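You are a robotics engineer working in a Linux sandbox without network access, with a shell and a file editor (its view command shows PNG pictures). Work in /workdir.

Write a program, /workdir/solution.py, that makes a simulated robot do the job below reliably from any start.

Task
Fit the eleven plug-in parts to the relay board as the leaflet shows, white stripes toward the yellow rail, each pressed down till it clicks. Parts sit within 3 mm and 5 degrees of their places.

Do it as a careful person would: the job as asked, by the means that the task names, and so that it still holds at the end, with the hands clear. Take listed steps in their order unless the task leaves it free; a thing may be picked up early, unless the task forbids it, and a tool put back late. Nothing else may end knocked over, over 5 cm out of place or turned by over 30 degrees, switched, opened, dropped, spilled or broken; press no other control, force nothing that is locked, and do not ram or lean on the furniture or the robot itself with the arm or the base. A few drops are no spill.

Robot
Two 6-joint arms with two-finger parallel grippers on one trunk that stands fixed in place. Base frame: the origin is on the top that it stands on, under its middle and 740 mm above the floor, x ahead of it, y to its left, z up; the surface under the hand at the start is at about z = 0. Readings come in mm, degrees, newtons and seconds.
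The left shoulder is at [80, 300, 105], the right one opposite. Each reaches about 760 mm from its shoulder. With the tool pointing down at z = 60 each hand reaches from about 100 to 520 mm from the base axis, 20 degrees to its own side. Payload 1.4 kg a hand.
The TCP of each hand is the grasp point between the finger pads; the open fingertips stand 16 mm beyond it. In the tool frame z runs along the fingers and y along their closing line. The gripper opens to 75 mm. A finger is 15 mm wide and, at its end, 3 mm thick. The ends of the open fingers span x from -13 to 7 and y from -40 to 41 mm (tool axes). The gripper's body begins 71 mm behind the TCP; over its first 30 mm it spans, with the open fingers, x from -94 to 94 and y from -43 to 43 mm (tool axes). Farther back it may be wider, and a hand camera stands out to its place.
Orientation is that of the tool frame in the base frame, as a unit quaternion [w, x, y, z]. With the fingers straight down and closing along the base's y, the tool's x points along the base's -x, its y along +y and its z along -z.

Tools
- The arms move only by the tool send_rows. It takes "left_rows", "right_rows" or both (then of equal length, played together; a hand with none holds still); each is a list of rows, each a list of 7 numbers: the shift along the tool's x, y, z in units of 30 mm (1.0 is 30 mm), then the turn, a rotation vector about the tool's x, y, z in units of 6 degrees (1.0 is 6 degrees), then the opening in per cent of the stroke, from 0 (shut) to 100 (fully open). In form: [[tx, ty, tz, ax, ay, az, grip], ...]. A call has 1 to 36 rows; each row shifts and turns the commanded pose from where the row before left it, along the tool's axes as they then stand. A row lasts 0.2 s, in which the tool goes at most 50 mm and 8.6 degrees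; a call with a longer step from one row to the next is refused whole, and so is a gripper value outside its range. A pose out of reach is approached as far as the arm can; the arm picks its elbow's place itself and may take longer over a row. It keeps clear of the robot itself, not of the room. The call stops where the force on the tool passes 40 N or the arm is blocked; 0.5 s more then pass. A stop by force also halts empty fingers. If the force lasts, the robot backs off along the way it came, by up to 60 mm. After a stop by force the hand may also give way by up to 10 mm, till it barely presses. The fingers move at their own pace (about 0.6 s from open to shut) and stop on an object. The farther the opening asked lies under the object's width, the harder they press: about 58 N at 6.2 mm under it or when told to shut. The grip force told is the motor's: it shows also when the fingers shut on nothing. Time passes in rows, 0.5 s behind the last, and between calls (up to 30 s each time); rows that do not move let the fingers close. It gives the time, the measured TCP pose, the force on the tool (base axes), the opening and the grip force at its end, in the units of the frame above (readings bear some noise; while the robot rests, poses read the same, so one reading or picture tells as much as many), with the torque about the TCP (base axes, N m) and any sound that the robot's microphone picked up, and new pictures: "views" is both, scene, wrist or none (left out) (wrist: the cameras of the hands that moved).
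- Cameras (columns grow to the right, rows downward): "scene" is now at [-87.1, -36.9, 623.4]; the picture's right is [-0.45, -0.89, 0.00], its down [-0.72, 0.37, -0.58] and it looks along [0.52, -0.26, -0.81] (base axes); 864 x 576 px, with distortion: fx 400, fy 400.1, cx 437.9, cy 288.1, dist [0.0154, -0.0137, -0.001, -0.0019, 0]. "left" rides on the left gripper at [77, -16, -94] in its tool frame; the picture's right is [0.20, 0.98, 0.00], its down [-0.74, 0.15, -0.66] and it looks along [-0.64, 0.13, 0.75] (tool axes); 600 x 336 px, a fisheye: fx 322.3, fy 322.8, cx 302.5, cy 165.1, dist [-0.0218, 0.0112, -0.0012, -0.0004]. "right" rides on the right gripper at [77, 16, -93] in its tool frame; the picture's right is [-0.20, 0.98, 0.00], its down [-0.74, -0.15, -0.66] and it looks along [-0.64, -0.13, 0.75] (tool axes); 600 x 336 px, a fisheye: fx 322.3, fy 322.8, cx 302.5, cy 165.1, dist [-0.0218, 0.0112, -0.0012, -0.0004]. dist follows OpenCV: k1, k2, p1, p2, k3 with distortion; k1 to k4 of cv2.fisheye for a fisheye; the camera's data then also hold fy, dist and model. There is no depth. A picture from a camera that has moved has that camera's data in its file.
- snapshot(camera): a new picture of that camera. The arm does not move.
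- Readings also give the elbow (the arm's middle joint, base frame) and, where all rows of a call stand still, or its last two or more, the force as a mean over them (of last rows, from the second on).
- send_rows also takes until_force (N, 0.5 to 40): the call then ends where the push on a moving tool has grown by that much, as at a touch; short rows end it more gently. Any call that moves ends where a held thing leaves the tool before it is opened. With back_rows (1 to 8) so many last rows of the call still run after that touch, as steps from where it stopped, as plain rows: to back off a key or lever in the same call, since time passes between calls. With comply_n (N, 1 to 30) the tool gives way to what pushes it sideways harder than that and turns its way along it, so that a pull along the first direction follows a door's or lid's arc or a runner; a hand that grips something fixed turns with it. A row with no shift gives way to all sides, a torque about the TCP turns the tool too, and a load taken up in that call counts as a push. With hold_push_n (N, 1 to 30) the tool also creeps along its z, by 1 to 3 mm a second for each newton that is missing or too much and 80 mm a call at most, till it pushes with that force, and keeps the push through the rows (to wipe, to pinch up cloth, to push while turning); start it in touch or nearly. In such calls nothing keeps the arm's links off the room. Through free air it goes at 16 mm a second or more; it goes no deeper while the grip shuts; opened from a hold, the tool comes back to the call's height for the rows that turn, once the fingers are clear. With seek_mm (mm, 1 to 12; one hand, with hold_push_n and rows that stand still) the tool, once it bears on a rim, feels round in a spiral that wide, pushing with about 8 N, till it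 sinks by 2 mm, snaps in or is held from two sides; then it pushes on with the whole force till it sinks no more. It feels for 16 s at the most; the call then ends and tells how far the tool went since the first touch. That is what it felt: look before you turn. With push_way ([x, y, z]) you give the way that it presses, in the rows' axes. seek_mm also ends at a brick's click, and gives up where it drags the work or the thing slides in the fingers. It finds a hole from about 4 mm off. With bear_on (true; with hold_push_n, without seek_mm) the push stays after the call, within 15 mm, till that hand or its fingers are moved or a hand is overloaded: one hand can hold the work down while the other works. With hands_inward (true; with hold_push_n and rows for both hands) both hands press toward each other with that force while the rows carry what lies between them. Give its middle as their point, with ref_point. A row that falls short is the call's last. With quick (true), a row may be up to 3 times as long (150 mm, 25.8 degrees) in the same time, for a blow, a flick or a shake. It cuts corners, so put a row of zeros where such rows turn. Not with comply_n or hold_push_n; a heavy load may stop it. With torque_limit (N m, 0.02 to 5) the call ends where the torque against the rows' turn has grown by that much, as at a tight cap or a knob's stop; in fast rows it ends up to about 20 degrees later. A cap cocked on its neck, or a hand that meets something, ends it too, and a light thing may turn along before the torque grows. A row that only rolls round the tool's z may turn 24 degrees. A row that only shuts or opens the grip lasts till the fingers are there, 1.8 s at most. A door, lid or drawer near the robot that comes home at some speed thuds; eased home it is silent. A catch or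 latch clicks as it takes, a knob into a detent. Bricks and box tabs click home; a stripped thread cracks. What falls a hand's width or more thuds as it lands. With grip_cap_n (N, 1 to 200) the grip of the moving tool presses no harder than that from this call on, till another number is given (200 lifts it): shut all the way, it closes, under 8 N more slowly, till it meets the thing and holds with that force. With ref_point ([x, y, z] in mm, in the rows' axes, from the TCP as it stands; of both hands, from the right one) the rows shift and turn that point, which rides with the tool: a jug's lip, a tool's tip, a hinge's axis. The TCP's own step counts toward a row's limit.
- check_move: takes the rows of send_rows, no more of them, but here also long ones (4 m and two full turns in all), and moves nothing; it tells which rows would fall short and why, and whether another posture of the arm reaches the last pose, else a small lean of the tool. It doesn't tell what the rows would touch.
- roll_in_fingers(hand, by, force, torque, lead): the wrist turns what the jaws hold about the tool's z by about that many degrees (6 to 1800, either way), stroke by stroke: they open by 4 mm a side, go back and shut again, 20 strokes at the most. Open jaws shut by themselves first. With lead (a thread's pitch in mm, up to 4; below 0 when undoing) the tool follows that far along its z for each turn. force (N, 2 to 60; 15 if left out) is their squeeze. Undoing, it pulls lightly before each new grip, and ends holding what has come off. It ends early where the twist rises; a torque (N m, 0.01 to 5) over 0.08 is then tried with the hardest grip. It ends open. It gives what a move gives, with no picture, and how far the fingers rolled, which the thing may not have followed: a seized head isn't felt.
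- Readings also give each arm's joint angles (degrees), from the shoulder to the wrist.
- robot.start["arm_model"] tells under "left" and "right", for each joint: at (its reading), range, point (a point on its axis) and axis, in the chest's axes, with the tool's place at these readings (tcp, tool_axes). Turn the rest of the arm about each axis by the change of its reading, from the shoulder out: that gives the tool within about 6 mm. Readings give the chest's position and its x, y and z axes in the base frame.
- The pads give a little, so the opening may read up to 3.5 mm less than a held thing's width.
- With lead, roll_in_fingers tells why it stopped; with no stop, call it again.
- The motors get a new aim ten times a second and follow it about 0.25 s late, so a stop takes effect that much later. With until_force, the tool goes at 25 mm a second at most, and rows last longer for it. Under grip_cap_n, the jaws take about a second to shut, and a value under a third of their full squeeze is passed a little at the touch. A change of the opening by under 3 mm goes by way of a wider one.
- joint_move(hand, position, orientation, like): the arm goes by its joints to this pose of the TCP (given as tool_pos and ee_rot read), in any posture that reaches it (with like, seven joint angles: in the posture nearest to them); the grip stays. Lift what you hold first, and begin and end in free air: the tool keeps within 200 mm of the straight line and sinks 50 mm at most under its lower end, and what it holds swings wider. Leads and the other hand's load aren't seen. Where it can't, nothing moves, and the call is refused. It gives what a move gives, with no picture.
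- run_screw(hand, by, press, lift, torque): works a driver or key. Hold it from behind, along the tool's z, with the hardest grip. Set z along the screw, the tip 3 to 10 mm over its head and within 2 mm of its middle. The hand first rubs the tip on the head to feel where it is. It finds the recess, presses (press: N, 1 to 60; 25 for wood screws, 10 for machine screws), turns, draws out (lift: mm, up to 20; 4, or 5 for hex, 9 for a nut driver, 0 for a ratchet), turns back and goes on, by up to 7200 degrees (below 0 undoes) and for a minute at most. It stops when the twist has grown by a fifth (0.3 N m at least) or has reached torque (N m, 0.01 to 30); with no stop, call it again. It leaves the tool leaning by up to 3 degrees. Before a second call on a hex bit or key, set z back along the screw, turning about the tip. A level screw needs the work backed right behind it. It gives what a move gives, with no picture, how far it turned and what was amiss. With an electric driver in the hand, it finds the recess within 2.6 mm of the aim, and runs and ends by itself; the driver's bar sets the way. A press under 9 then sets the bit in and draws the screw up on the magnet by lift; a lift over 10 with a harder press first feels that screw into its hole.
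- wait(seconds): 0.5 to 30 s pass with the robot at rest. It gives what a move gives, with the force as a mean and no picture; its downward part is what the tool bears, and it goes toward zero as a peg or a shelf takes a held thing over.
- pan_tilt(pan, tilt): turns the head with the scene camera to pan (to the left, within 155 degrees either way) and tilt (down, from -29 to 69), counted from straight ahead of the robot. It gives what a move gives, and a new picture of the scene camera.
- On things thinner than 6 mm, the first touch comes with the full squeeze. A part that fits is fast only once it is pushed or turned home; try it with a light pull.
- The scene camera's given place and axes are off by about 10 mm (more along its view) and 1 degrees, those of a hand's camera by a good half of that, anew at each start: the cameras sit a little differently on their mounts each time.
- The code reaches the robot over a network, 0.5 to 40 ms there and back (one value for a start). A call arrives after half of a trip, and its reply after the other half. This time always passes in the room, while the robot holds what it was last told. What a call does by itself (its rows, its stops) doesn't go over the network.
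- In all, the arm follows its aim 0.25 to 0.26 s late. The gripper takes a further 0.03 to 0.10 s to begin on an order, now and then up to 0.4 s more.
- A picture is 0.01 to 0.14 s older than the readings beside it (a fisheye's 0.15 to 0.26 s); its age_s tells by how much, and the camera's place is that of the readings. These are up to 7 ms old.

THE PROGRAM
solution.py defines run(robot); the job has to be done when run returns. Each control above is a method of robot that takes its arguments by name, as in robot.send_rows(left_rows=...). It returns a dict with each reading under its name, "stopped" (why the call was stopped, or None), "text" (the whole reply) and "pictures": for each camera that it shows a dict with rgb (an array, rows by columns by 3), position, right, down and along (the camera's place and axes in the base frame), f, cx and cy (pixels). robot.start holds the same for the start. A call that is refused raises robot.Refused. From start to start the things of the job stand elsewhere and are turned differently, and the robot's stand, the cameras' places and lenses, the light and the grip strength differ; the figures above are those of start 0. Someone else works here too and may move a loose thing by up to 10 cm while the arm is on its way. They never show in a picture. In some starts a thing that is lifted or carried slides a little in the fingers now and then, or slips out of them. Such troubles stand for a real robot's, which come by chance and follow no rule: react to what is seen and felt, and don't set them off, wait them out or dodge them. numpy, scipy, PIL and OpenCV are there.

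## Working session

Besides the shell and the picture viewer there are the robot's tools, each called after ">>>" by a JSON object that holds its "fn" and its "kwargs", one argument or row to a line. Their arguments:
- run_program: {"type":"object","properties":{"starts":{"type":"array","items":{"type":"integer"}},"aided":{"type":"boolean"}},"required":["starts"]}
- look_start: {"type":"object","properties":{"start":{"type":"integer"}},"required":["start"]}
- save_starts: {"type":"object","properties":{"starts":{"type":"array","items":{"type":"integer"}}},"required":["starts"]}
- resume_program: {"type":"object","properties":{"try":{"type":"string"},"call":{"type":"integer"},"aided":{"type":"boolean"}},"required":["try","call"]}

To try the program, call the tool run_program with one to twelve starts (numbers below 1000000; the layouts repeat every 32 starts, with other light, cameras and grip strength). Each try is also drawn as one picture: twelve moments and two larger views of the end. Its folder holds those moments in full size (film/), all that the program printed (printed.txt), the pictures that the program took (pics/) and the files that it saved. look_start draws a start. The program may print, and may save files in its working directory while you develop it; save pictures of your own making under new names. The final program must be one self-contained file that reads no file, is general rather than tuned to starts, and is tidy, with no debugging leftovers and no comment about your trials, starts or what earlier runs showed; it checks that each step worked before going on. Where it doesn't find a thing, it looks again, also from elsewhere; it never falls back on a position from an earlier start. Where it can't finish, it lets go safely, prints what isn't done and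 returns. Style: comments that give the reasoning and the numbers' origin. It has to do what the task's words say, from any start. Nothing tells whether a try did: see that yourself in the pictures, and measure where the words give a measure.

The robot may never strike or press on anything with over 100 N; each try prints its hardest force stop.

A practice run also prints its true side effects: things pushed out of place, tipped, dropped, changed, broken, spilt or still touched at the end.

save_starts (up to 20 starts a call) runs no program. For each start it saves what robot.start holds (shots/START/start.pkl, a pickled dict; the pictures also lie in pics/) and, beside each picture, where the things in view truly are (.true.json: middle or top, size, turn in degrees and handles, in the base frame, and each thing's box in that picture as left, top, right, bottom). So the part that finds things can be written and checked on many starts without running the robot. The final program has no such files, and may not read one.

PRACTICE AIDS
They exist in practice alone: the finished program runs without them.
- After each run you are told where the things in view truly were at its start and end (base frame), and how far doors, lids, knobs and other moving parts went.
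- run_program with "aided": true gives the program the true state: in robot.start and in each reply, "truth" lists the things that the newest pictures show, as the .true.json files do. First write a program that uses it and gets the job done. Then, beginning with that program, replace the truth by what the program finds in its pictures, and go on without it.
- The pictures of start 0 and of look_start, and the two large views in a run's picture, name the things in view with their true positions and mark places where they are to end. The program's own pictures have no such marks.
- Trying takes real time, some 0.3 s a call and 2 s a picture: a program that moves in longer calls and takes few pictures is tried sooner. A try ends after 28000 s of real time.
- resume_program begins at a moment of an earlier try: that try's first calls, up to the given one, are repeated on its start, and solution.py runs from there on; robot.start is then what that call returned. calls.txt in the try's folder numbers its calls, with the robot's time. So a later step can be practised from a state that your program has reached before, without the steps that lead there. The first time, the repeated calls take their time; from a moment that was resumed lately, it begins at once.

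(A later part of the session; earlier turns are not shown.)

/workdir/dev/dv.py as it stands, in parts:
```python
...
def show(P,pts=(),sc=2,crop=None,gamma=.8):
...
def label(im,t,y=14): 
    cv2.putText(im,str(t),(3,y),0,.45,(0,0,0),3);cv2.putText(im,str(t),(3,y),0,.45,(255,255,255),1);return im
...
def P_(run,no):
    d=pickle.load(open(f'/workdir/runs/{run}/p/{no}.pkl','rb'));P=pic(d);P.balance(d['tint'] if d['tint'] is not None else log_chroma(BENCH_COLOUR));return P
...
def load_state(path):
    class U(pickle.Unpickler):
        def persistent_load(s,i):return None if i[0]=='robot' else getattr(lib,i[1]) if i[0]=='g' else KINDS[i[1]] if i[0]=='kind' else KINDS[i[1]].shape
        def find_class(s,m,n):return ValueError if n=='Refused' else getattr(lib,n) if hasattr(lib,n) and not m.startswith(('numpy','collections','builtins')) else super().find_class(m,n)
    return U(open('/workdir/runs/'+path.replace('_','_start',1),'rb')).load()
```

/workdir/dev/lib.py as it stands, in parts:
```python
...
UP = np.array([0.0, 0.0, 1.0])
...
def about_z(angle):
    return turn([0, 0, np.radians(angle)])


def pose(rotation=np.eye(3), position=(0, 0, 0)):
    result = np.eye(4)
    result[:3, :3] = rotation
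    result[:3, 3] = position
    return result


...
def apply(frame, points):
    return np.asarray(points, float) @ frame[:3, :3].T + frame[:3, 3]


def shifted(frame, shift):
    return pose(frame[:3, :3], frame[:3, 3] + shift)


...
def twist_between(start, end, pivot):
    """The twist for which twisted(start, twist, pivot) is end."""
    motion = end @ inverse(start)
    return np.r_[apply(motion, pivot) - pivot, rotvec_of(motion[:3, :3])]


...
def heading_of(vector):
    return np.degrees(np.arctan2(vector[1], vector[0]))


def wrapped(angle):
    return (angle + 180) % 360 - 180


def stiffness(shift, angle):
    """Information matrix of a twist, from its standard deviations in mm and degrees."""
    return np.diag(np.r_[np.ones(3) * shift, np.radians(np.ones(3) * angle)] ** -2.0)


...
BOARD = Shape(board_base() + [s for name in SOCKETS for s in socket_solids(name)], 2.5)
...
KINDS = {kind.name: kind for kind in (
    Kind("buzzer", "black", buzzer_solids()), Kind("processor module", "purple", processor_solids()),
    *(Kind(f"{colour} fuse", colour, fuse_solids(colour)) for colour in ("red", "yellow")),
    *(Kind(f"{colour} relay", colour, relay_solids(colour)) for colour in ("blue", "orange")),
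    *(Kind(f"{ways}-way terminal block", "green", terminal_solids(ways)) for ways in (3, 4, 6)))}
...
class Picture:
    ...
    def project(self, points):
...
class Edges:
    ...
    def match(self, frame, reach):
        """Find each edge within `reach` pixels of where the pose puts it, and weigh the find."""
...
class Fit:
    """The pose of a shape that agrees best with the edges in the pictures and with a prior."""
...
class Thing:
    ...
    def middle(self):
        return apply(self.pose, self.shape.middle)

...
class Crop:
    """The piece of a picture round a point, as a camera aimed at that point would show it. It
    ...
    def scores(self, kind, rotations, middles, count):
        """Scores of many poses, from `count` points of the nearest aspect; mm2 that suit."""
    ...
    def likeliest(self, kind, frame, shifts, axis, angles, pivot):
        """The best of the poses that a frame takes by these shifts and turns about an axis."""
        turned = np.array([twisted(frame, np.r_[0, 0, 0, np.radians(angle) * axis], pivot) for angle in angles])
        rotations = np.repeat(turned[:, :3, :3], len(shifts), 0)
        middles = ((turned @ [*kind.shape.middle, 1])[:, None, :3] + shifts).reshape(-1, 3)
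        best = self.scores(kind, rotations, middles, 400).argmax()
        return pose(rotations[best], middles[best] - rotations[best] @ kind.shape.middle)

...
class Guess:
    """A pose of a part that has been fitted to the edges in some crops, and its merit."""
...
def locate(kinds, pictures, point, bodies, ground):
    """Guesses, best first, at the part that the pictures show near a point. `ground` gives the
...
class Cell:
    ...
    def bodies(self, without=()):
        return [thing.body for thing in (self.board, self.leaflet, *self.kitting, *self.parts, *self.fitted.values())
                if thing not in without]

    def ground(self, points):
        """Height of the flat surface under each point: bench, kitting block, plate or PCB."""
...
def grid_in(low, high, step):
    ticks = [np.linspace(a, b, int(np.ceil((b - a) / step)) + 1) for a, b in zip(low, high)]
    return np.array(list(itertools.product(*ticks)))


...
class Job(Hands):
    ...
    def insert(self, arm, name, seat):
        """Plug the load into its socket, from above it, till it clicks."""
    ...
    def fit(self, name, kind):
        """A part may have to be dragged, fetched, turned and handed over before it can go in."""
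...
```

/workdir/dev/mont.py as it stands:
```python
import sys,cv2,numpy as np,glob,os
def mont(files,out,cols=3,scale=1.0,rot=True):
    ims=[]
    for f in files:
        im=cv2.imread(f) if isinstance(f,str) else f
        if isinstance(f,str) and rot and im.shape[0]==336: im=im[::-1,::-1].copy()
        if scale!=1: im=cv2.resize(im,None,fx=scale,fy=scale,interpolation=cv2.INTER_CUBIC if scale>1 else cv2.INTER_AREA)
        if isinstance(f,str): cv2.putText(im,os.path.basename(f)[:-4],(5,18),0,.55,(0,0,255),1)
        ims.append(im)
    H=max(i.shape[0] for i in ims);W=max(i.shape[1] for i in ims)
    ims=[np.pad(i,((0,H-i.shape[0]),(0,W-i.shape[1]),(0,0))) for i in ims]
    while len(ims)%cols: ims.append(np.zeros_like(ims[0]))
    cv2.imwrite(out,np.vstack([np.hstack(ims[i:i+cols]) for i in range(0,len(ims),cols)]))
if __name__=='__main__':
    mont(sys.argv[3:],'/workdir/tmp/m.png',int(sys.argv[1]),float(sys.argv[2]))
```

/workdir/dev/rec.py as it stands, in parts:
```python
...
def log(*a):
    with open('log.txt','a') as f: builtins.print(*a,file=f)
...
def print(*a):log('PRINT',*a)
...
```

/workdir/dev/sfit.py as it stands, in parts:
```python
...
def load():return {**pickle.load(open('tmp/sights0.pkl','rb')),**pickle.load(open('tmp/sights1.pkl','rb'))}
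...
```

```bash
cd /workdir; for s in 0 26; do awk '/== BZ1/{f=1} /== U1/{f=0} f' runs/021_start$s/log.txt | cut -c1-150 | head -44; done
```

```text
== BZ1 call 33 pic 16 t 88 cpu 12
inspect 18 black [ 471.1 -210.3   12. ] -> buzzer [ 463.3 -196.4   15.5] yaw 47 tilt 0 | true plug-in b [463.0, -197.0, 16.0] 47.0 0
inspect 20 orange [ 484.6 -149.8   12. ] -> orange relay [ 473.3 -132.6   18.9] yaw -177 tilt 0 | true orange re [473.0, -132.0, 19.0] -178.0 0
  recheck 21 [-0.3  0.4 -1.6 -0.1  0.2 -0.3] 1.00/0.90/1044 buzzer [ 463.  -196.1   13.9] yaw 47 tilt 0 | true plug-in b [463.0, -197.0, 16.0] 47.0 0
  picked 53 right  width 18.8 of 19.5 [-2.  -0.3 20.1] [ 0.  0. -1.]
  load 22 True [-1.8  0.5 -1.1  0.3  0.2  0.2] 0.67/0.13/441 0.87/0.24/515
  load 23 True [-0.7 -0.1 -0.7 -0.2 -0.3  0. ] 0.80/0.40/566 0.81/0.40/568
  load 24 True [-0.  -0.   0.  -0.3 -0.2  0.2] 0.80/0.32/529 0.89/0.23/516
  push 75 buzzer False 3:7.3 o3:7.1 7:6.6 12:6.0 o3:7.1 7:6.5 12:6.0 o3:7.1 7:6.3 12:6.1 end [-1.9  0.8  6.   0.1  0.4  0.4] F [ 2.3 -0.7 18.8] z [ 0.
  load 25 True [ 0.3 -0.2 -0.3  0.1  0.3 -0. ] 0.79/0.32/524 0.85/0.21/503
  push 92 buzzer False 3:8.4 o3:8.2 7:7.4 12:7.0 o3:8.0 7:7.4 12:6.9 o3:7.6 7:7.6 12:7.0 end [-4.1  1.5  6.9  1.3  0.  -0.4] F [ 0.9  1.2 17.3] z [ 0.
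  load 26 True [-0.   0.  -0.  -0.  -0.1  0.3] 0.79/0.29/508 0.87/0.22/492
  push 110 buzzer False 3:8.5 o3:8.6 7:7.8 12:7.2 o3:7.7 7:7.4 12:7.1 o3:8.1 7:7.7 12:7.1 end [-0.8  0.9  7.1  0.8  0.  -0.4] F [ 1.2 -0.4 18.5] z [-0
PRINT setback at BZ1: the buzzer does not go into BZ1
  approach 117 short 5.7 [-0.3 -0.6  6.2]
  aside 119 [ 143.3 -140.    16.3]
inspect 28 black [ 143.3 -140.    16.3] -> buzzer [ 135.4 -133.1   15.5] yaw -48 tilt 1 | true plug-in b [136.0, -133.0, 16.0] -48.0 0
  recheck 29 [ 1.3  1.7 -0.8  0.5 -0.2 -0.4] 1.00/0.86/977 buzzer [ 136.6 -131.7   14.6] yaw -49 tilt 1 | true plug-in b [136.0, -133.0, 16.0] -48.0 0
  picked 132 right  width 18.6 of 19.5 [-0.  -0.8 20.1] [ 0.  0. -1.]
  load 30 True [-0.1 -0.1  0.2  0.3  0.6 -0.4] 1.00/0.91/834 1.00/0.90/834
  load 31 True [ 0.   0.1 -0.   0.2 -0.2 -0.2] 1.00/0.85/850 1.00/0.85/852
  load 32 True [ 0.1  0.  -0.2  0.  -0.2 -0.1] 1.00/0.85/858 1.00/0.83/857
  push 146 buzzer True 3:3.5 o3:0.9 7:-1.3! end [ 1.7  0.  -1.3  0.4 -0.2 -0.1] F [1.3 0.1 7.8] z [ 0.  0. -1.]
  seated 33 buzzer True 1.00/0.66/796 0.51/0.36/360
== BZ1 call 34 pic 17 t 81 cpu 9
look round 20 blu(272,193) ora(131,111) ora(332,98) red(186,-135) blu(684,-518) gre(476,-355) gre(390,-26) yel(706,-299) pur(613,-263) gre(210,-241) 2
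calibrated left 5 pic 26 [1. 1. 1. 1. 1.] [  8.9 -14.5  -3.    0.5  -0.4  -1. ] [ 0.6 -0.5  0.4 -1.  -1.1 -2.5]
inspect 38 black [ 196.8 -275.2   12. ] -> buzzer [ 185.  -268.4   15.5] yaw 63 tilt 1 | true plug-in b [180.0, -266.0, 16.0] -117.0 0
inspect 40 green [ 215.6 -241.    12. ] -> 3-way terminal block [ 201.1 -225.3   13.1] yaw -19 tilt 0 | true three-way [201.0, -226.0, 13.0] -19.0 0
  recheck 41 [-0.2 -0.4 -0.1  0.2  0.4 -0. ] 0.60/0.65/611 buzzer [ 184.7 -268.9   15.5] yaw 63 tilt 1 | true plug-in b [180.0, -266.0, 16.0] -117.0 0
  picked 113 right  width 18.7 of 19.5 [-4.   3.2 20.1] [ 0.  0. -1.]
  load 42 True [-0.8  0.1 -0.1  0.2 -0.  -0.1] 0.75/0.46/498 0.76/0.48/503
  load 43 True [ 0.1  0.1 -0.  -0.1 -0.5  0.2] 0.81/0.39/539 0.81/0.39/537
  load 44 True [ 0.1 -0.2 -0.1 -0.1 -0.1  0. ] 0.82/0.40/529 0.82/0.41/529
  push 134 buzzer False 3:8.0 o3:8.0 7:7.4 12:6.9 o3:7.7 7:7.2 12:6.4 o3:7.4 7:7.3 12:6.9 end [ 3.5 -1.1  6.9 -0.5 -1.4 -0.1] F [ 2.2  0.  17.2] z [-0
  load 45 True [-0.   0.1  0.  -0.1 -0.2  0.2] 0.81/0.40/511 0.81/0.39/509
  push 154 buzzer False 3:8.0 o3:8.0 7:7.4 12:7.1 o3:7.6 7:7.4 12:6.7 o3:6.0 7:5.6 12:5.1 end [-4.6 -5.   5.2 -1.1 -0.2 -0. ] F [-2.2 -1.5 12.8] z [-0
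  load 46 True [-0.   0.1  0.  -0.1 -0.1  0.1] 0.80/0.42/518 0.80/0.41/517
  push 171 buzzer False 3:7.6 o3:7.8 7:7.0 12:6.6 o3:7.5 7:7.1 12:6.7 o3:7.5 7:6.8 12:6.8 end [ 3.8 -1.8  6.9 -0.6 -1.1  0.6] F [-1.5 -0.9 14.8] z [-0
PRINT setback at BZ1: the buzzer does not go into BZ1
  approach 178 short 5.1 [-2.1 -1.6  5.8]
  aside 180 [ 112.4 -142.3   15.7]
inspect 48 black [ 112.4 -142.3   15.7] -> buzzer [  94.7 -121.    15.4] yaw -149 tilt 0 | true plug-in b [93.0, -121.0, 16.0] -150.0 0
  recheck 49 [-1.3 -0.4 -0.7 -0.3  0.2  0.1] 1.00/0.91/1030 buzzer [  93.4 -121.5   14.7] yaw -149 tilt 0 | true plug-in b [93.0, -121.0, 16.0] -150.0
  picked 196 right  width 18.5 of 19.5 [ 3.5  1.2 20.1] [ 0.  0. -1.]
  load 50 True [-1.1 -0.2  0.   0.5 -0.7  0.6] 0.89/0.80/691 0.90/0.80/694
  load 51 True [-0.3  0.2  0.   0.5  0.8  0.4] 1.00/0.77/701 0.99/0.77/700
  load 52 True [-0.1  0.1  0.1  0.2  0.2  0.2] 1.00/0.73/698 1.00/0.73/697
  push 212 buzzer True 3:7.0 o3:2.1 7:-0.7! end [-0.2  1.3 -0.6  0.3  0.9 -0.1] F [-1.7  0.   4.8] z [-0. -0. -1.]
  seated 53 buzzer True 0.97/0.82/866 0.36/0.38/327
```

```bash
cd /workdir; export OMP_NUM_THREADS=1 OPENBLAS_NUM_THREADS=1; SC=0.7 python3 dev/see.py 021_0:21-23 021_26:36-38,41,42,44
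```

```text
(no output)
```

View /workdir/tmp/m.png

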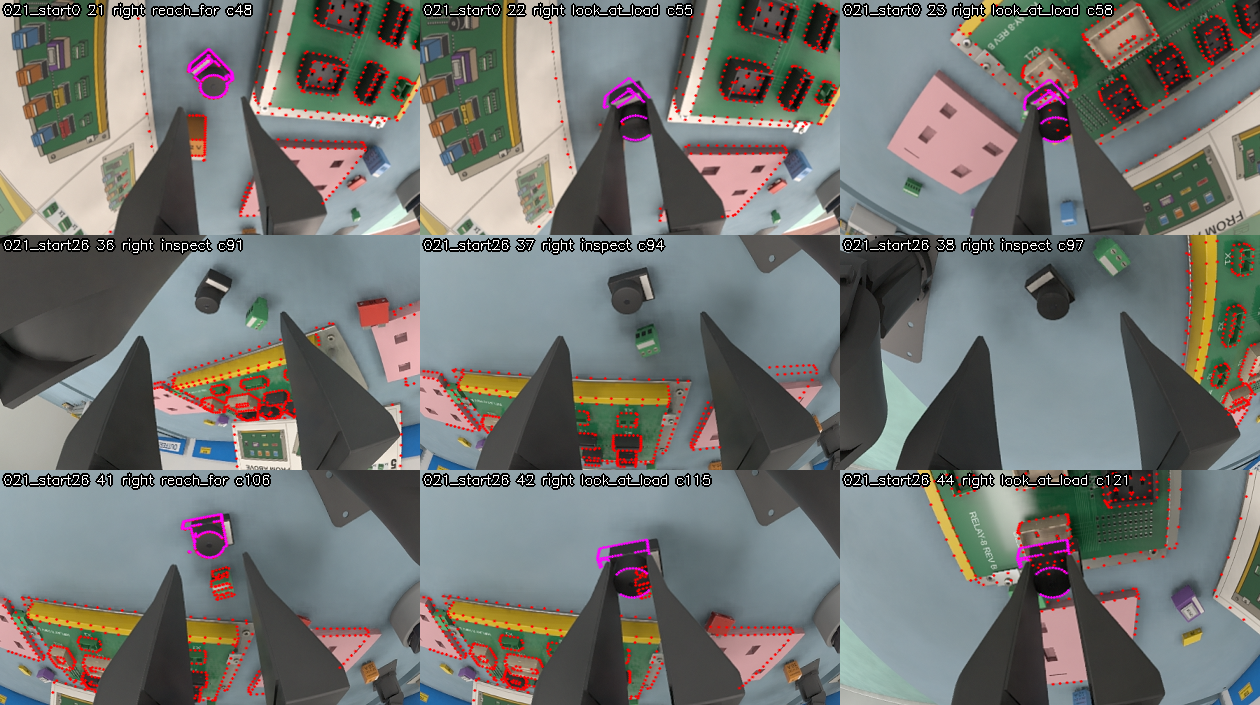

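```bash
cd /workdir; export OMP_NUM_THREADS=1 OPENBLAS_NUM_THREADS=1; cat > tmp/b1.py <<'E'
import sys;sys.path.insert(0,'/workdir/dev')
from dv import *
c=load_state('021_26/state34.pkl');c=c[0] if isinstance(c,tuple) else c
k=KINDS['buzzer'];ims=[]
Ps={n:P_('021_start26',n) for n in range(27,39)}
pt=np.array([183,-268,15.])
for n,P in Ps.items():
    ims.append(label(show(P,[],2,(P.project(pt),50)),f'{n} {P.camera}'))
for ns in([27],[27,28],[33],[33,34],[33,34,35],[35,36,37],[36,37,38]):
    g=locate([k],[Ps[n] for n in ns],pt,c.bodies(),c.ground)
    print(ns,[(round(heading_of(x.pose[:,0])),round(x.pose[2,2],1),round(x.merit),round(x.filled,2),round(x.fit.share,2),round(x.stripe)) for x in g[:4]])
for n in(33,34,35,36,37,38):
    cr=Crop(Ps[n],pt,'black',c.bodies());ims.append(cv2.resize((np.dstack([cr.own,cr.white,cr.telling*.3])*255).astype(np.uint8),(200,200)))
cv2.imwrite('tmp/m.png',np.vstack([np.hstack(ims[i:i+6]) for i in(0,6,12)]))
E
python3 tmp/b1.py
```

```text
[27] [(4, np.float64(0.1), 245, np.float32(0.71), np.float64(0.4), 58), (1, np.float64(0.1), 242, np.float32(0.74), np.float64(0.42), 53), (-8, np.float64(0.2), 222, np.float32(0.78), np.float64(0.39), 42)]
[27, 28] [(-53, np.float64(0.5), 67, np.float32(0.54), np.float64(0.34), 0), (46, np.float64(0.4), 63, np.float32(0.6), np.float64(0.58), 0), (-62, np.float64(0.8), 62, np.float32(0.56), np.float64(0.48), 0), (-37, np.float64(0.8), 52, np.float32(0.19), np.float64(0.57), 0)]
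[33] []
[33, 34] [(-118, np.float64(1.0), 488, np.float32(0.85), np.float64(0.84), 31), (-118, np.float64(1.0), 478, np.float32(0.86), np.float64(0.85), 31), (-100, np.float64(0.9), 417, np.float32(0.83), np.float64(0.61), 24), (-96, np.float64(1.0), 400, np.float32(0.75), np.float64(0.5), 27)]
[33, 34, 35] [(-117, np.float64(1.0), 513, np.float32(0.83), np.float64(0.57), 79), (-117, np.float64(1.0), 495, np.float32(0.84), np.float64(0.52), 76)]
[35, 36, 37] [(-122, np.float64(1.0), 651, np.float32(0.8), np.float64(0.42), 145), (64, np.float64(1.0), 526, np.float32(0.65), np.float64(0.48), 0), (65, np.float64(0.9), 524, np.float32(0.65), np.float64(0.46), 0), (-117, np.float64(-0.7), 486, np.float32(0.63), np.float64(0.35), 0)]
[36, 37, 38] [(65, np.float64(1.0), 532, np.float32(0.64), np.float64(0.42), 0), (-113, np.float64(0.0), 494, np.float32(0.65), np.float64(0.25), 0), (-122, np.float64(-0.8), 481, np.float32(0.61), np.float64(0.29), 0), (-113, np.float64(-0.1), 473, np.float32(0.67), np.float64(0.22), 0)]
```

View /workdir/tmp/m.png

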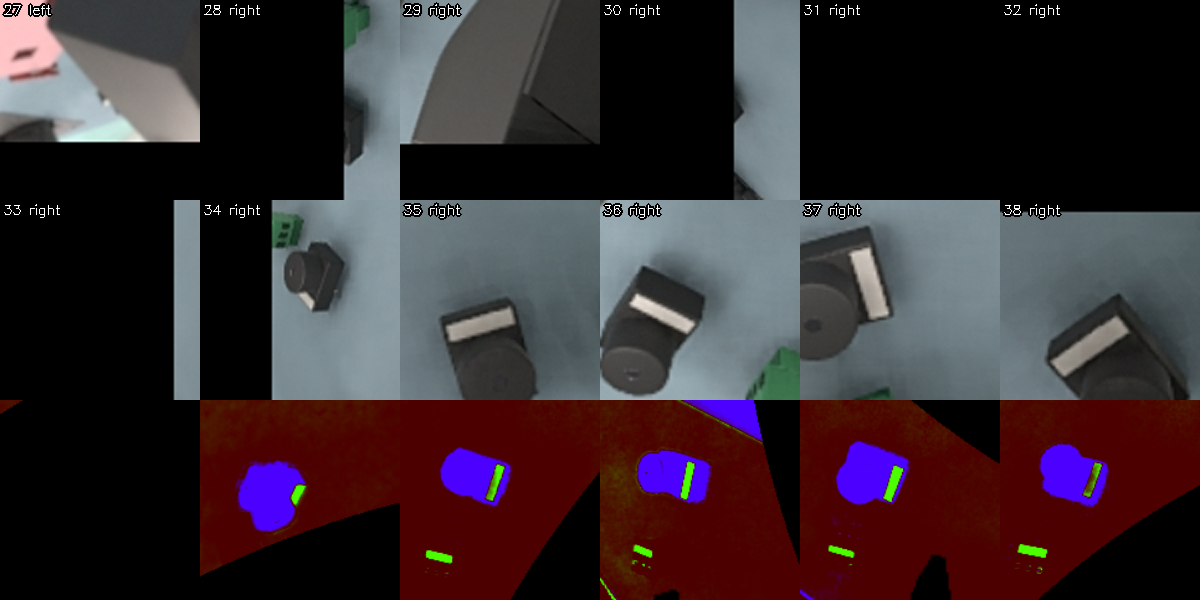

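```bash
cd /workdir; export OMP_NUM_THREADS=1 OPENBLAS_NUM_THREADS=1; head -3 runs/021_start26/log.txt | cut -c1-200; cat > tmp/b2.py <<'E'
import sys;sys.path.insert(0,'/workdir/dev')
from dv import *
c=load_state('021_26/state34.pkl');c=c[0] if isinstance(c,tuple) else c
k=KINDS['buzzer']
T=pose(about_z(-117),(0,0,0));T=shifted(T,np.array([182,-267,15.5])-apply(T,k.shape.middle))
for n in (34,35,36,37,38,41):
    P=P_('021_start26',n)
    cr=Crop(P,apply(T,k.shape.middle),'black',c.bodies());ax=cr.axes
    S=cr.likeliest(k,T,grid_in((-14,-14,0),(14,14,0),1)@ax.T,UP,(0,),apply(T,k.shape.middle))
    g=Guess(k,S,False,[cr],c.bodies(),stiffness(2,1))
    d=g.middle-apply(T,k.shape.middle);ray=ax[:,2]
    f=Fit([P],BOARD,P.board,stiffness(5,1),(10,7,4,2,2),[])
    print(n,P.read.round(),'on level',d-ray*d[2]/ray[2],round(g.fit.share,2),round(g.filled,2),'board',twist_between(P.board,f.pose,apply(P.board,(0,0,24)))*[1,1,1,57,57,57],round(f.share,2),round(f.matched),P.by)
E
python3 tmp/b2.py
```

```text
look round 6 blu(272,191) ora(126,108) ora(333,98) red(188,-134) blu(683,-516) gre(476,-352) gre(391,-25) yel(705,-298) pur(614,-261) gre(212,-240) 2 1
calibrated right 7 pic 13 [ 1.  6.  2.  5. 14.  2.  4.] [  2.4 -14.   -2.9   0.1   0.    0. ] [ 0.6 -1.   0.3 -2.5  1.5 -1.5]
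look round 16 blu(271,193) ora(131,110) ora(332,97) red(187,-136) blu(684,-518) gre(476,-354) gre(391,-26) yel(706,-300) pur(614,-263) gre(211,-242) 2 1
34 [-86.   4. 113.  71. -34.  76.] on level [ 14.04 -13.83   0.  ] 0.81 0.89 board [ 0.94  0.87  0.82  0.3   0.19 -0.3 ] 0.92 9 ['fit', 'find', 'look_down', 'snap']
35 [-12. -16. 128.  78. -15.  18.] on level [ 11.03 -14.13   0.  ] 0.9 0.99 board [-1.77  1.22 -0.31  0.32  0.34  0.02] 0.69 364 ['examine', 'new', 'inspect', 'snap']
36 [ 46. -35. 136.  78.  20.  35.] on level [ 13.6  -15.71   0.  ] 0.86 0.95 board [ 1.86 -0.02  1.    0.01 -0.4   0.02] 0.68 367 ['examine', 'new', 'inspect', 'snap']
37 [ 24. -21. 133.  71.  -1. -31.] on level [ 11.87 -15.47   0.  ] 0.94 1 board [-0.22  1.11 -1.28 -0.09  0.1   0.19] 0.6 261 ['examine', 'new', 'inspect', 'snap']
38 [ -3. -23. 137.  70.  -1.  51.] on level [ 12.24 -15.54   0.  ] 0.77 0.91 board [-0.66  0.06  0.21  0.13  0.09  0.21] 0.47 151 ['examine', 'new', 'inspect', 'snap']
41 [ 22. -22. 133.  73.  -2. -39.] on level [ 12.21 -16.07   0.  ] 0.92 1 board [ 0.54 -0.66 -0.74  0.03  0.08 -0.07] 0.64 287 ['new', 'pick', 'reach_for', 'snap']
```

```bash
cd /workdir; export OMP_NUM_THREADS=1 OPENBLAS_NUM_THREADS=1; cat > tmp/b2.py <<'E'
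import sys;sys.path.insert(0,'/workdir/dev')
from dv import *
c=load_state('021_26/state34.pkl');c=c[0] if isinstance(c,tuple) else c
k=KINDS['buzzer'];pt=np.array([194,-282,15.5])
T=pose(about_z(-117),(0,0,0));T=shifted(T,pt-apply(T,k.shape.middle))
Ps={n:P_('021_start26',n) for n in range(35,39)}
f=lambda x:'(%d %.1f %s m%d f%.2f s%.2f st%d)'%(heading_of(x.pose[:,0]),x.pose[2,2],x.middle.round(1),x.merit,x.filled,x.fit.share,x.stripe)
for ns in([35],[36],[35,36],[35,36,37],[36,37,38]):
    pics=[Ps[n] for n in ns]
    g=locate([k],pics,pt,c.bodies(),c.ground)
    cr=[Crop(P,pt,'black',c.bodies()) for P in pics]
    print(ns,*map(f,g[:3]),'| TRUE',f(Guess(k,T,False,cr,c.bodies())),[round(float(q.scores(k,T[None,:3,:3],pt[None],400)[0])) for q in cr])
print(c.ground(pt), [ (t.kind,t.pose[:3,3]) for t in c.kitting])
E
python3 tmp/b2.py
```

```text
[35] (-117 1.0 [ 193.2 -281.3   14.6] m832 f1.00 s0.89 st55) | TRUE (-116 1.0 [ 193.1 -281.2   15.3] m830 f1.00 s0.89 st55) [519]
[36] (-108 0.9 [ 202.5 -284.4   12.9] m705 f0.98 s0.48 st62) (-113 0.6 [ 203.5 -284.3   14.1] m616 f0.95 s0.46 st65) | TRUE (-116 1.0 [ 196.6 -283.    14.6] m953 f0.98 s0.92 st67) [576]
[35, 36] (65 0.9 [ 196.4 -282.3   12.5] m523 f0.68 s0.47 st0) (63 1.0 [ 200.4 -285.1   16. ] m497 f0.59 s0.56 st0) (63 1.0 [ 200.5 -285.    16. ] m490 f0.60 s0.56 st0) | TRUE (-116 1.0 [ 192.5 -280.9   18.7] m754 f0.85 s0.55 st114) [519, 576]
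[35, 36, 37] (64 1.0 [ 196.1 -282.4   13.4] m530 f0.65 s0.47 st0) (-117 -0.7 [ 196.  -282.6   13.2] m491 f0.63 s0.35 st0) (63 1.0 [ 200.3 -285.2   16. ] m489 f0.57 s0.45 st0) | TRUE (-116 1.0 [ 193.5 -282.4   16.8] m754 f0.85 s0.53 st170) [519, 576, 792]
[36, 37, 38] (65 0.9 [ 195.7 -283.2   15.6] m545 f0.65 s0.34 st0) (63 1.0 [ 199.4 -285.    15.5] m541 f0.63 s0.42 st0) (-116 -0.7 [ 195.2 -283.    14.7] m508 f0.63 s0.32 st0) | TRUE (-117 1.0 [ 193.9 -282.4   16.4] m846 f0.90 s0.64 st160) [576, 792, 632]
0.0 [('kitting block', array([193.87, -20.87,   0.  ])), ('kitting block', array([ 577.37, -402.21,    0.  ]))]
```

```bash
cd /workdir; export OMP_NUM_THREADS=1 OPENBLAS_NUM_THREADS=1; cat > dev/cases.py <<'E'
# collects inspect sequences: run, picture numbers, colour, point -> tmp/cases.pkl
import sys,re;sys.path.insert(0,'/workdir/dev')
from dv import *
cases=[]
for d in sorted(glob.glob('runs/0[12]*_start*')):
    run=d.split('/')[1]
    if int(run[:3])<16 or not os.path.exists(d+'/p'):continue
    for l in open(d+'/log.txt'):
        m=re.match(r'inspect (\d+) (\w+) \[.*?\] -> (\w.*?) \[(.*?)\] yaw (\S+) tilt (\S+) \| true .*?\[(.*?)\] (\S+) (\S+)',l)
        if not m:continue
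        n=int(m[1]);ns=[]
        while len(ns)<6:
            p=pickle.load(open(f'{d}/p/{n}.pkl','rb'))
            if 'inspect' not in p['by'][-2:]:break
            if ns and p['call']<last-14:break
            ns.insert(0,n);last=p['call'];n-=1
        cases.append(dict(run=run,last=int(m[1]),colour=m[2],kind=m[3],true=(np.array(eval('['+m[7]+']')),float(m[8]),float(m[9])),found=(np.array(m[4].split(),float),float(m[5]),float(m[6]))))
pickle.dump(cases,open('tmp/cases.pkl','wb'));print(len(cases))
for c in cases:
    dy=wrapped(c['true'][1]-c['found'][1]);dy=wrapped(2*dy)/2 if 'fuse' in c['kind'] else dy
    if np.linalg.norm(c['true'][0]-c['found'][0])>5 or abs(c['true'][2]-c['found'][2])>6 or abs(dy)>5 and c['true'][2]<45:print(c)
E
python3 dev/cases.py
```

```text
208
{'run': '016_start2', 'last': 25, 'colour': 'black', 'kind': 'buzzer', 'true': (array([250., 139.,  16.]), -47.0, 0.0), 'found': (array([249.8, 124.7,  15.9]), -47.0, 0.0)}
{'run': '016_start2', 'last': 29, 'colour': 'black', 'kind': 'buzzer', 'true': (array([ 147., -138.,   16.]), 33.0, 0.0), 'found': (array([ 148.8, -152.9,   15.6]), 33.0, 0.0)}
{'run': '016_start2', 'last': 35, 'colour': 'purple', 'kind': 'processor module', 'true': (array([ 404., -418.,   13.]), 48.0, 0.0), 'found': (array([ 404. , -430.9,   11.6]), 48.0, 2.0)}
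{'run': '016_start2', 'last': 37, 'colour': 'yellow', 'kind': 'yellow fuse', 'true': (array([ 367., -391.,    5.]), -170.0, 88.0), 'found': (array([ 367.2, -405.4,    4.4]), -170.0, 88.0)}
{'run': '016_start2', 'last': 43, 'colour': 'red', 'kind': 'red fuse', 'true': (array([413., -12.,   5.]), 131.0, 89.0), 'found': (array([414.4, -25.1,   4.3]), 131.0, 88.0)}
{'run': '016_start2', 'last': 45, 'colour': 'green', 'kind': '4-way terminal block', 'true': (array([450., -41.,  13.]), -146.0, 0.0), 'found': (array([451. , -54.6,  13.2]), -146.0, 0.0)}
{'run': '016_start2', 'last': 48, 'colour': 'red', 'kind': 'red fuse', 'true': (array([ 248., -406.,    5.]), 71.0, 88.0), 'found': (array([ 247.5, -419.2,    4.3]), 71.0, 88.0)}
{'run': '016_start2', 'last': 52, 'colour': 'red', 'kind': 'red fuse', 'true': (array([ 353., -487.,    5.]), -123.0, 88.0), 'found': (array([ 353.9, -502.2,    4.5]), 56.0, 88.0)}
{'run': '016_start2', 'last': 59, 'colour': 'red', 'kind': 'red fuse', 'true': (array([ 259., -409.,    5.]), -60.0, 88.0), 'found': (array([ 259. , -422.7,    4.2]), 120.0, 88.0)}
{'run': '016_start2', 'last': 70, 'colour': 'yellow', 'kind': 'yellow fuse', 'true': (array([ 271., -412.,    5.]), -17.0, 88.0), 'found': (array([ 270.8, -427.5,    4.6]), 163.0, 88.0)}
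{'run': '016_start2', 'last': 76, 'colour': 'blue', 'kind': 'blue relay', 'true': (array([ 303., -233.,   19.]), 157.0, 0.0), 'found': (array([ 302.9, -247.4,   19.1]), 158.0, 1.0)}
{'run': '016_start2', 'last': 82, 'colour': 'orange', 'kind': 'orange relay', 'true': (array([ 330., -101.,   23.]), 51.0, 0.0), 'found': (array([ 329.9, -115. ,   19.3]), 51.0, 0.0)}
{'run': '016_start2', 'last': 88, 'colour': 'orange', 'kind': 'orange relay', 'true': (array([ 76., -79.,  19.]), 22.0, 0.0), 'found': (array([ 76.1, -91.6,  18.9]), 22.0, 1.0)}
{'run': '016_start2', 'last': 98, 'colour': 'blue', 'kind': 'blue relay', 'true': (array([548., -56.,  19.]), 22.0, 0.0), 'found': (array([547.8, -70.3,  19. ]), 24.0, 1.0)}
{'run': '016_start2', 'last': 104, 'colour': 'green', 'kind': '3-way terminal block', 'true': (array([ 569., -351.,   14.]), -19.0, 11.0), 'found': (array([ 568.8, -364.6,   13.9]), -19.0, 12.0)}
{'run': '016_start2', 'last': 109, 'colour': 'green', 'kind': '3-way terminal block', 'true': (array([ 284., -316.,   13.]), 89.0, 0.0), 'found': (array([ 284. , -329.2,   13.4]), 88.0, 0.0)}
{'run': '016_start2', 'last': 115, 'colour': 'green', 'kind': '6-way terminal block', 'true': (array([ 766., -350.,   13.]), 19.0, 0.0), 'found': (array([ 764.8, -362.7,   13.1]), 20.0, 0.0)}
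{'run': '016_start2', 'last': 118, 'colour': 'green', 'kind': '6-way terminal block', 'true': (array([ 744., -348.,   15.]), -151.0, 90.0), 'found': (array([ 742.6, -362.4,   15.1]), -100.0, 90.0)}
{'run': '016_start2', 'last': 121, 'colour': 'green', 'kind': '6-way terminal block', 'true': (array([ 301., -304.,   15.]), -116.0, 90.0), 'found': (array([ 301.2, -318.5,   15.1]), -128.0, 90.0)}
{'run': '016_start2', 'last': 125, 'colour': 'green', 'kind': '6-way terminal block', 'true': (array([ 301., -304.,   15.]), -116.0, 90.0), 'found': (array([ 301.3, -317.8,   15. ]), -171.0, 90.0)}
{'run': '016_start2', 'last': 132, 'colour': 'green', 'kind': '6-way terminal block', 'true': (array([ 73., -68.,  15.]), -163.0, 90.0), 'found': (array([ 74.1, -80.2,  15. ]), -171.0, 90.0)}
{'run': '016_start2', 'last': 140, 'colour': 'green', 'kind': '6-way terminal block', 'true': (array([ 300., -325.,   15.]), -131.0, 90.0), 'found': (array([ 299.4, -339. ,   15.3]), -124.0, 90.0)}
{'run': '016_start26', 'last': 44, 'colour': 'black', 'kind': 'buzzer', 'true': (array([ 180., -266.,   16.]), -117.0, 0.0), 'found': (array([ 179.1, -279.3,   16.2]), -117.0, 1.0)}
{'run': '016_start26', 'last': 46, 'colour': 'green', 'kind': '3-way terminal block', 'true': (array([ 201., -226.,   13.]), -19.0, 0.0), 'found': (array([ 200.8, -238. ,   13. ]), -19.0, 0.0)}
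{'run': '016_start26', 'last': 52, 'colour': 'purple', 'kind': 'processor module', 'true': (array([ 614., -248.,   13.]), 172.0, 0.0), 'found': (array([ 615.7, -261.7,   12.8]), 171.0, 1.0)}
{'run': '016_start26', 'last': 65, 'colour': 'red', 'kind': 'red fuse', 'true': (array([ 177., -117.,    9.]), -60.0, 109.0), 'found': (array([ 177.4, -131.3,   10.3]), -60.0, 107.0)}
{'run': '016_start26', 'last': 76, 'colour': 'red', 'kind': 'red fuse', 'true': (array([ 249., -423.,    5.]), 164.0, 88.0), 'found': (array([ 248.8, -435.7,    4.5]), 164.0, 88.0)}
{'run': '016_start26', 'last': 83, 'colour': 'red', 'kind': 'red fuse', 'true': (array([ 249., -423.,    5.]), 164.0, 88.0), 'found': (array([ 248.7, -436.7,    4.5]), -16.0, 88.0)}
{'run': '016_start26', 'last': 93, 'colour': 'yellow', 'kind': 'yellow fuse', 'true': (array([ 703., -287.,    5.]), -123.0, 88.0), 'found': (array([ 704.7, -301.3,    8. ]), 57.0, 89.0)}
{'run': '016_start26', 'last': 98, 'colour': 'yellow', 'kind': 'yellow fuse', 'true': (array([ 177., -159.,    5.]), -94.0, 88.0), 'found': (array([ 177. , -173.6,    4.7]), 87.0, 89.0)}
{'run': '016_start26', 'last': 109, 'colour': 'yellow', 'kind': 'yellow fuse', 'true': (array([ 245., -422.,    5.]), -60.0, 88.0), 'found': (array([ 245.4, -437.4,    4.5]), -60.0, 87.0)}
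{'run': '016_start26', 'last': 118, 'colour': 'blue', 'kind': 'blue relay', 'true': (array([263., 291.,  19.]), -13.0, 0.0), 'found': (array([265.3, 277.6,  19.2]), -12.0, 0.0)}
{'run': '016_start26', 'last': 124, 'colour': 'orange', 'kind': 'orange relay', 'true': (array([105., 122.,  19.]), -104.0, 0.0), 'found': (array([105.6, 109.1,  19.2]), -104.0, 1.0)}
{'run': '016_start26', 'last': 130, 'colour': 'orange', 'kind': 'orange relay', 'true': (array([310., 113.,  19.]), -131.0, 0.0), 'found': (array([311.9,  98.1,  19.2]), -131.0, 0.0)}
{'run': '016_start26', 'last': 154, 'colour': 'blue', 'kind': 'blue relay', 'true': (array([ 662., -498.,   19.]), -25.0, 0.0), 'found': (array([ 663.3, -512.2,   20.6]), -25.0, 1.0)}
{'run': '016_start26', 'last': 157, 'colour': 'blue', 'kind': 'blue relay', 'true': (array([ 662., -498.,   19.]), -25.0, 0.0), 'found': (array([ 664.7, -513.4,   18.8]), -24.0, 1.0)}
{'run': '016_start4', 'last': 25, 'colour': 'black', 'kind': 'buzzer', 'true': (array([ 171., -128.,   11.]), 92.0, 90.0), 'found': (array([ 171.3, -141.8,   10.9]), 66.0, 91.0)}
{'run': '016_start4', 'last': 35, 'colour': 'purple', 'kind': 'processor module', 'true': (array([ 565., -248.,   13.]), 119.0, 0.0), 'found': (array([ 566.2, -261.7,   12.6]), 119.0, 1.0)}
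{'run': '016_start4', 'last': 41, 'colour': 'green', 'kind': '6-way terminal block', 'true': (array([ 636., -257.,   13.]), 122.0, 0.0), 'found': (array([ 637.3, -270.9,   14.6]), 122.0, 1.0)}
{'run': '016_start4', 'last': 47, 'colour': 'red', 'kind': 'red fuse', 'true': (array([292.,  24.,   5.]), 90.0, 88.0), 'found': (array([291.2,  10.9,   4.8]), -90.0, 88.0)}
{'run': '016_start4', 'last': 54, 'colour': 'red', 'kind': 'red fuse', 'true': (array([ 235., -458.,    5.]), -60.0, 88.0), 'found': (array([ 235.3, -472.7,    4.1]), -60.0, 88.0)}
{'run': '016_start4', 'last': 57, 'colour': 'red', 'kind': 'red fuse', 'true': (array([ 235., -458.,    5.]), -60.0, 88.0), 'found': (array([ 235.1, -472.8,    4.2]), 120.0, 88.0)}
{'run': '016_start4', 'last': 64, 'colour': 'red', 'kind': 'red fuse', 'true': (array([ 319., -401.,    5.]), -59.0, 88.0), 'found': (array([ 319.5, -415.9,    4.2]), 121.0, 87.0)}
{'run': '016_start4', 'last': 67, 'colour': 'red', 'kind': 'red fuse', 'true': (array([ 319., -401.,    5.]), -59.0, 88.0), 'found': (array([ 319.1, -415.7,    5. ]), 121.0, 88.0)}
{'run': '016_start4', 'last': 77, 'colour': 'yellow', 'kind': 'yellow fuse', 'true': (array([ 430., -465.,    5.]), -35.0, 88.0), 'found': (array([ 430.3, -478.8,    4.1]), -35.0, 89.0)}
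{'run': '016_start4', 'last': 80, 'colour': 'yellow', 'kind': 'yellow fuse', 'true': (array([ 430., -465.,    5.]), -35.0, 88.0), 'found': (array([ 429.4, -479.4,    3.8]), 145.0, 88.0)}
{'run': '016_start4', 'last': 88, 'colour': 'blue', 'kind': 'blue relay', 'true': (array([ 291., -256.,   19.]), -81.0, 0.0), 'found': (array([ 291.3, -270.6,   18.8]), -81.0, 0.0)}
{'run': '016_start4', 'last': 94, 'colour': 'orange', 'kind': 'orange relay', 'true': (array([ 191., -236.,   19.]), -60.0, 0.0), 'found': (array([ 190.3, -248.8,   18.8]), -60.0, 0.0)}
{'run': '016_start4', 'last': 105, 'colour': 'orange', 'kind': 'orange relay', 'true': (array([ 7., 87., 19.]), 70.0, 0.0), 'found': (array([ 5.8, 71.3, 18.4]), 71.0, 1.0)}
{'run': '016_start4', 'last': 117, 'colour': 'blue', 'kind': 'blue relay', 'true': (array([  19., -130.,   19.]), -123.0, 0.0), 'found': (array([  18.9, -141.5,   18.6]), -123.0, 1.0)}
{'run': '016_start4', 'last': 123, 'colour': 'green', 'kind': '4-way terminal block', 'true': (array([334., 148.,  13.]), 35.0, 0.0), 'found': (array([332.7, 133.1,  13.3]), 35.0, 0.0)}
{'run': '016_start4', 'last': 133, 'colour': 'green', 'kind': '3-way terminal block', 'true': (array([ 682., -513.,   13.]), -107.0, 0.0), 'found': (array([ 684.4, -527.8,   13.1]), -107.0, 0.0)}
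{'run': '016_start4', 'last': 142, 'colour': 'green', 'kind': '6-way terminal block', 'true': (array([ 636., -257.,   13.]), 122.0, 0.0), 'found': (array([ 636.9, -270.9,   13.1]), 123.0, 1.0)}
{'run': '016_start4', 'last': 148, 'colour': 'green', 'kind': '6-way terminal block', 'true': (array([ 254., -472.,    8.]), 64.0, 90.0), 'found': (array([ 254.3, -486.6,    6.9]), 64.0, 90.0)}
{'run': '016_start4', 'last': 157, 'colour': 'green', 'kind': '6-way terminal block', 'true': (array([ 295., -365.,    8.]), -1.0, 90.0), 'found': (array([ 294.1, -379.9,    7.1]), -0.0, 91.0)}
{'run': '021_start26', 'last': 38, 'colour': 'black', 'kind': 'buzzer', 'true': (array([ 180., -266.,   16.]), -117.0, 0.0), 'found': (array([ 185. , -268.4,   15.5]), 63.0, 1.0)}
```

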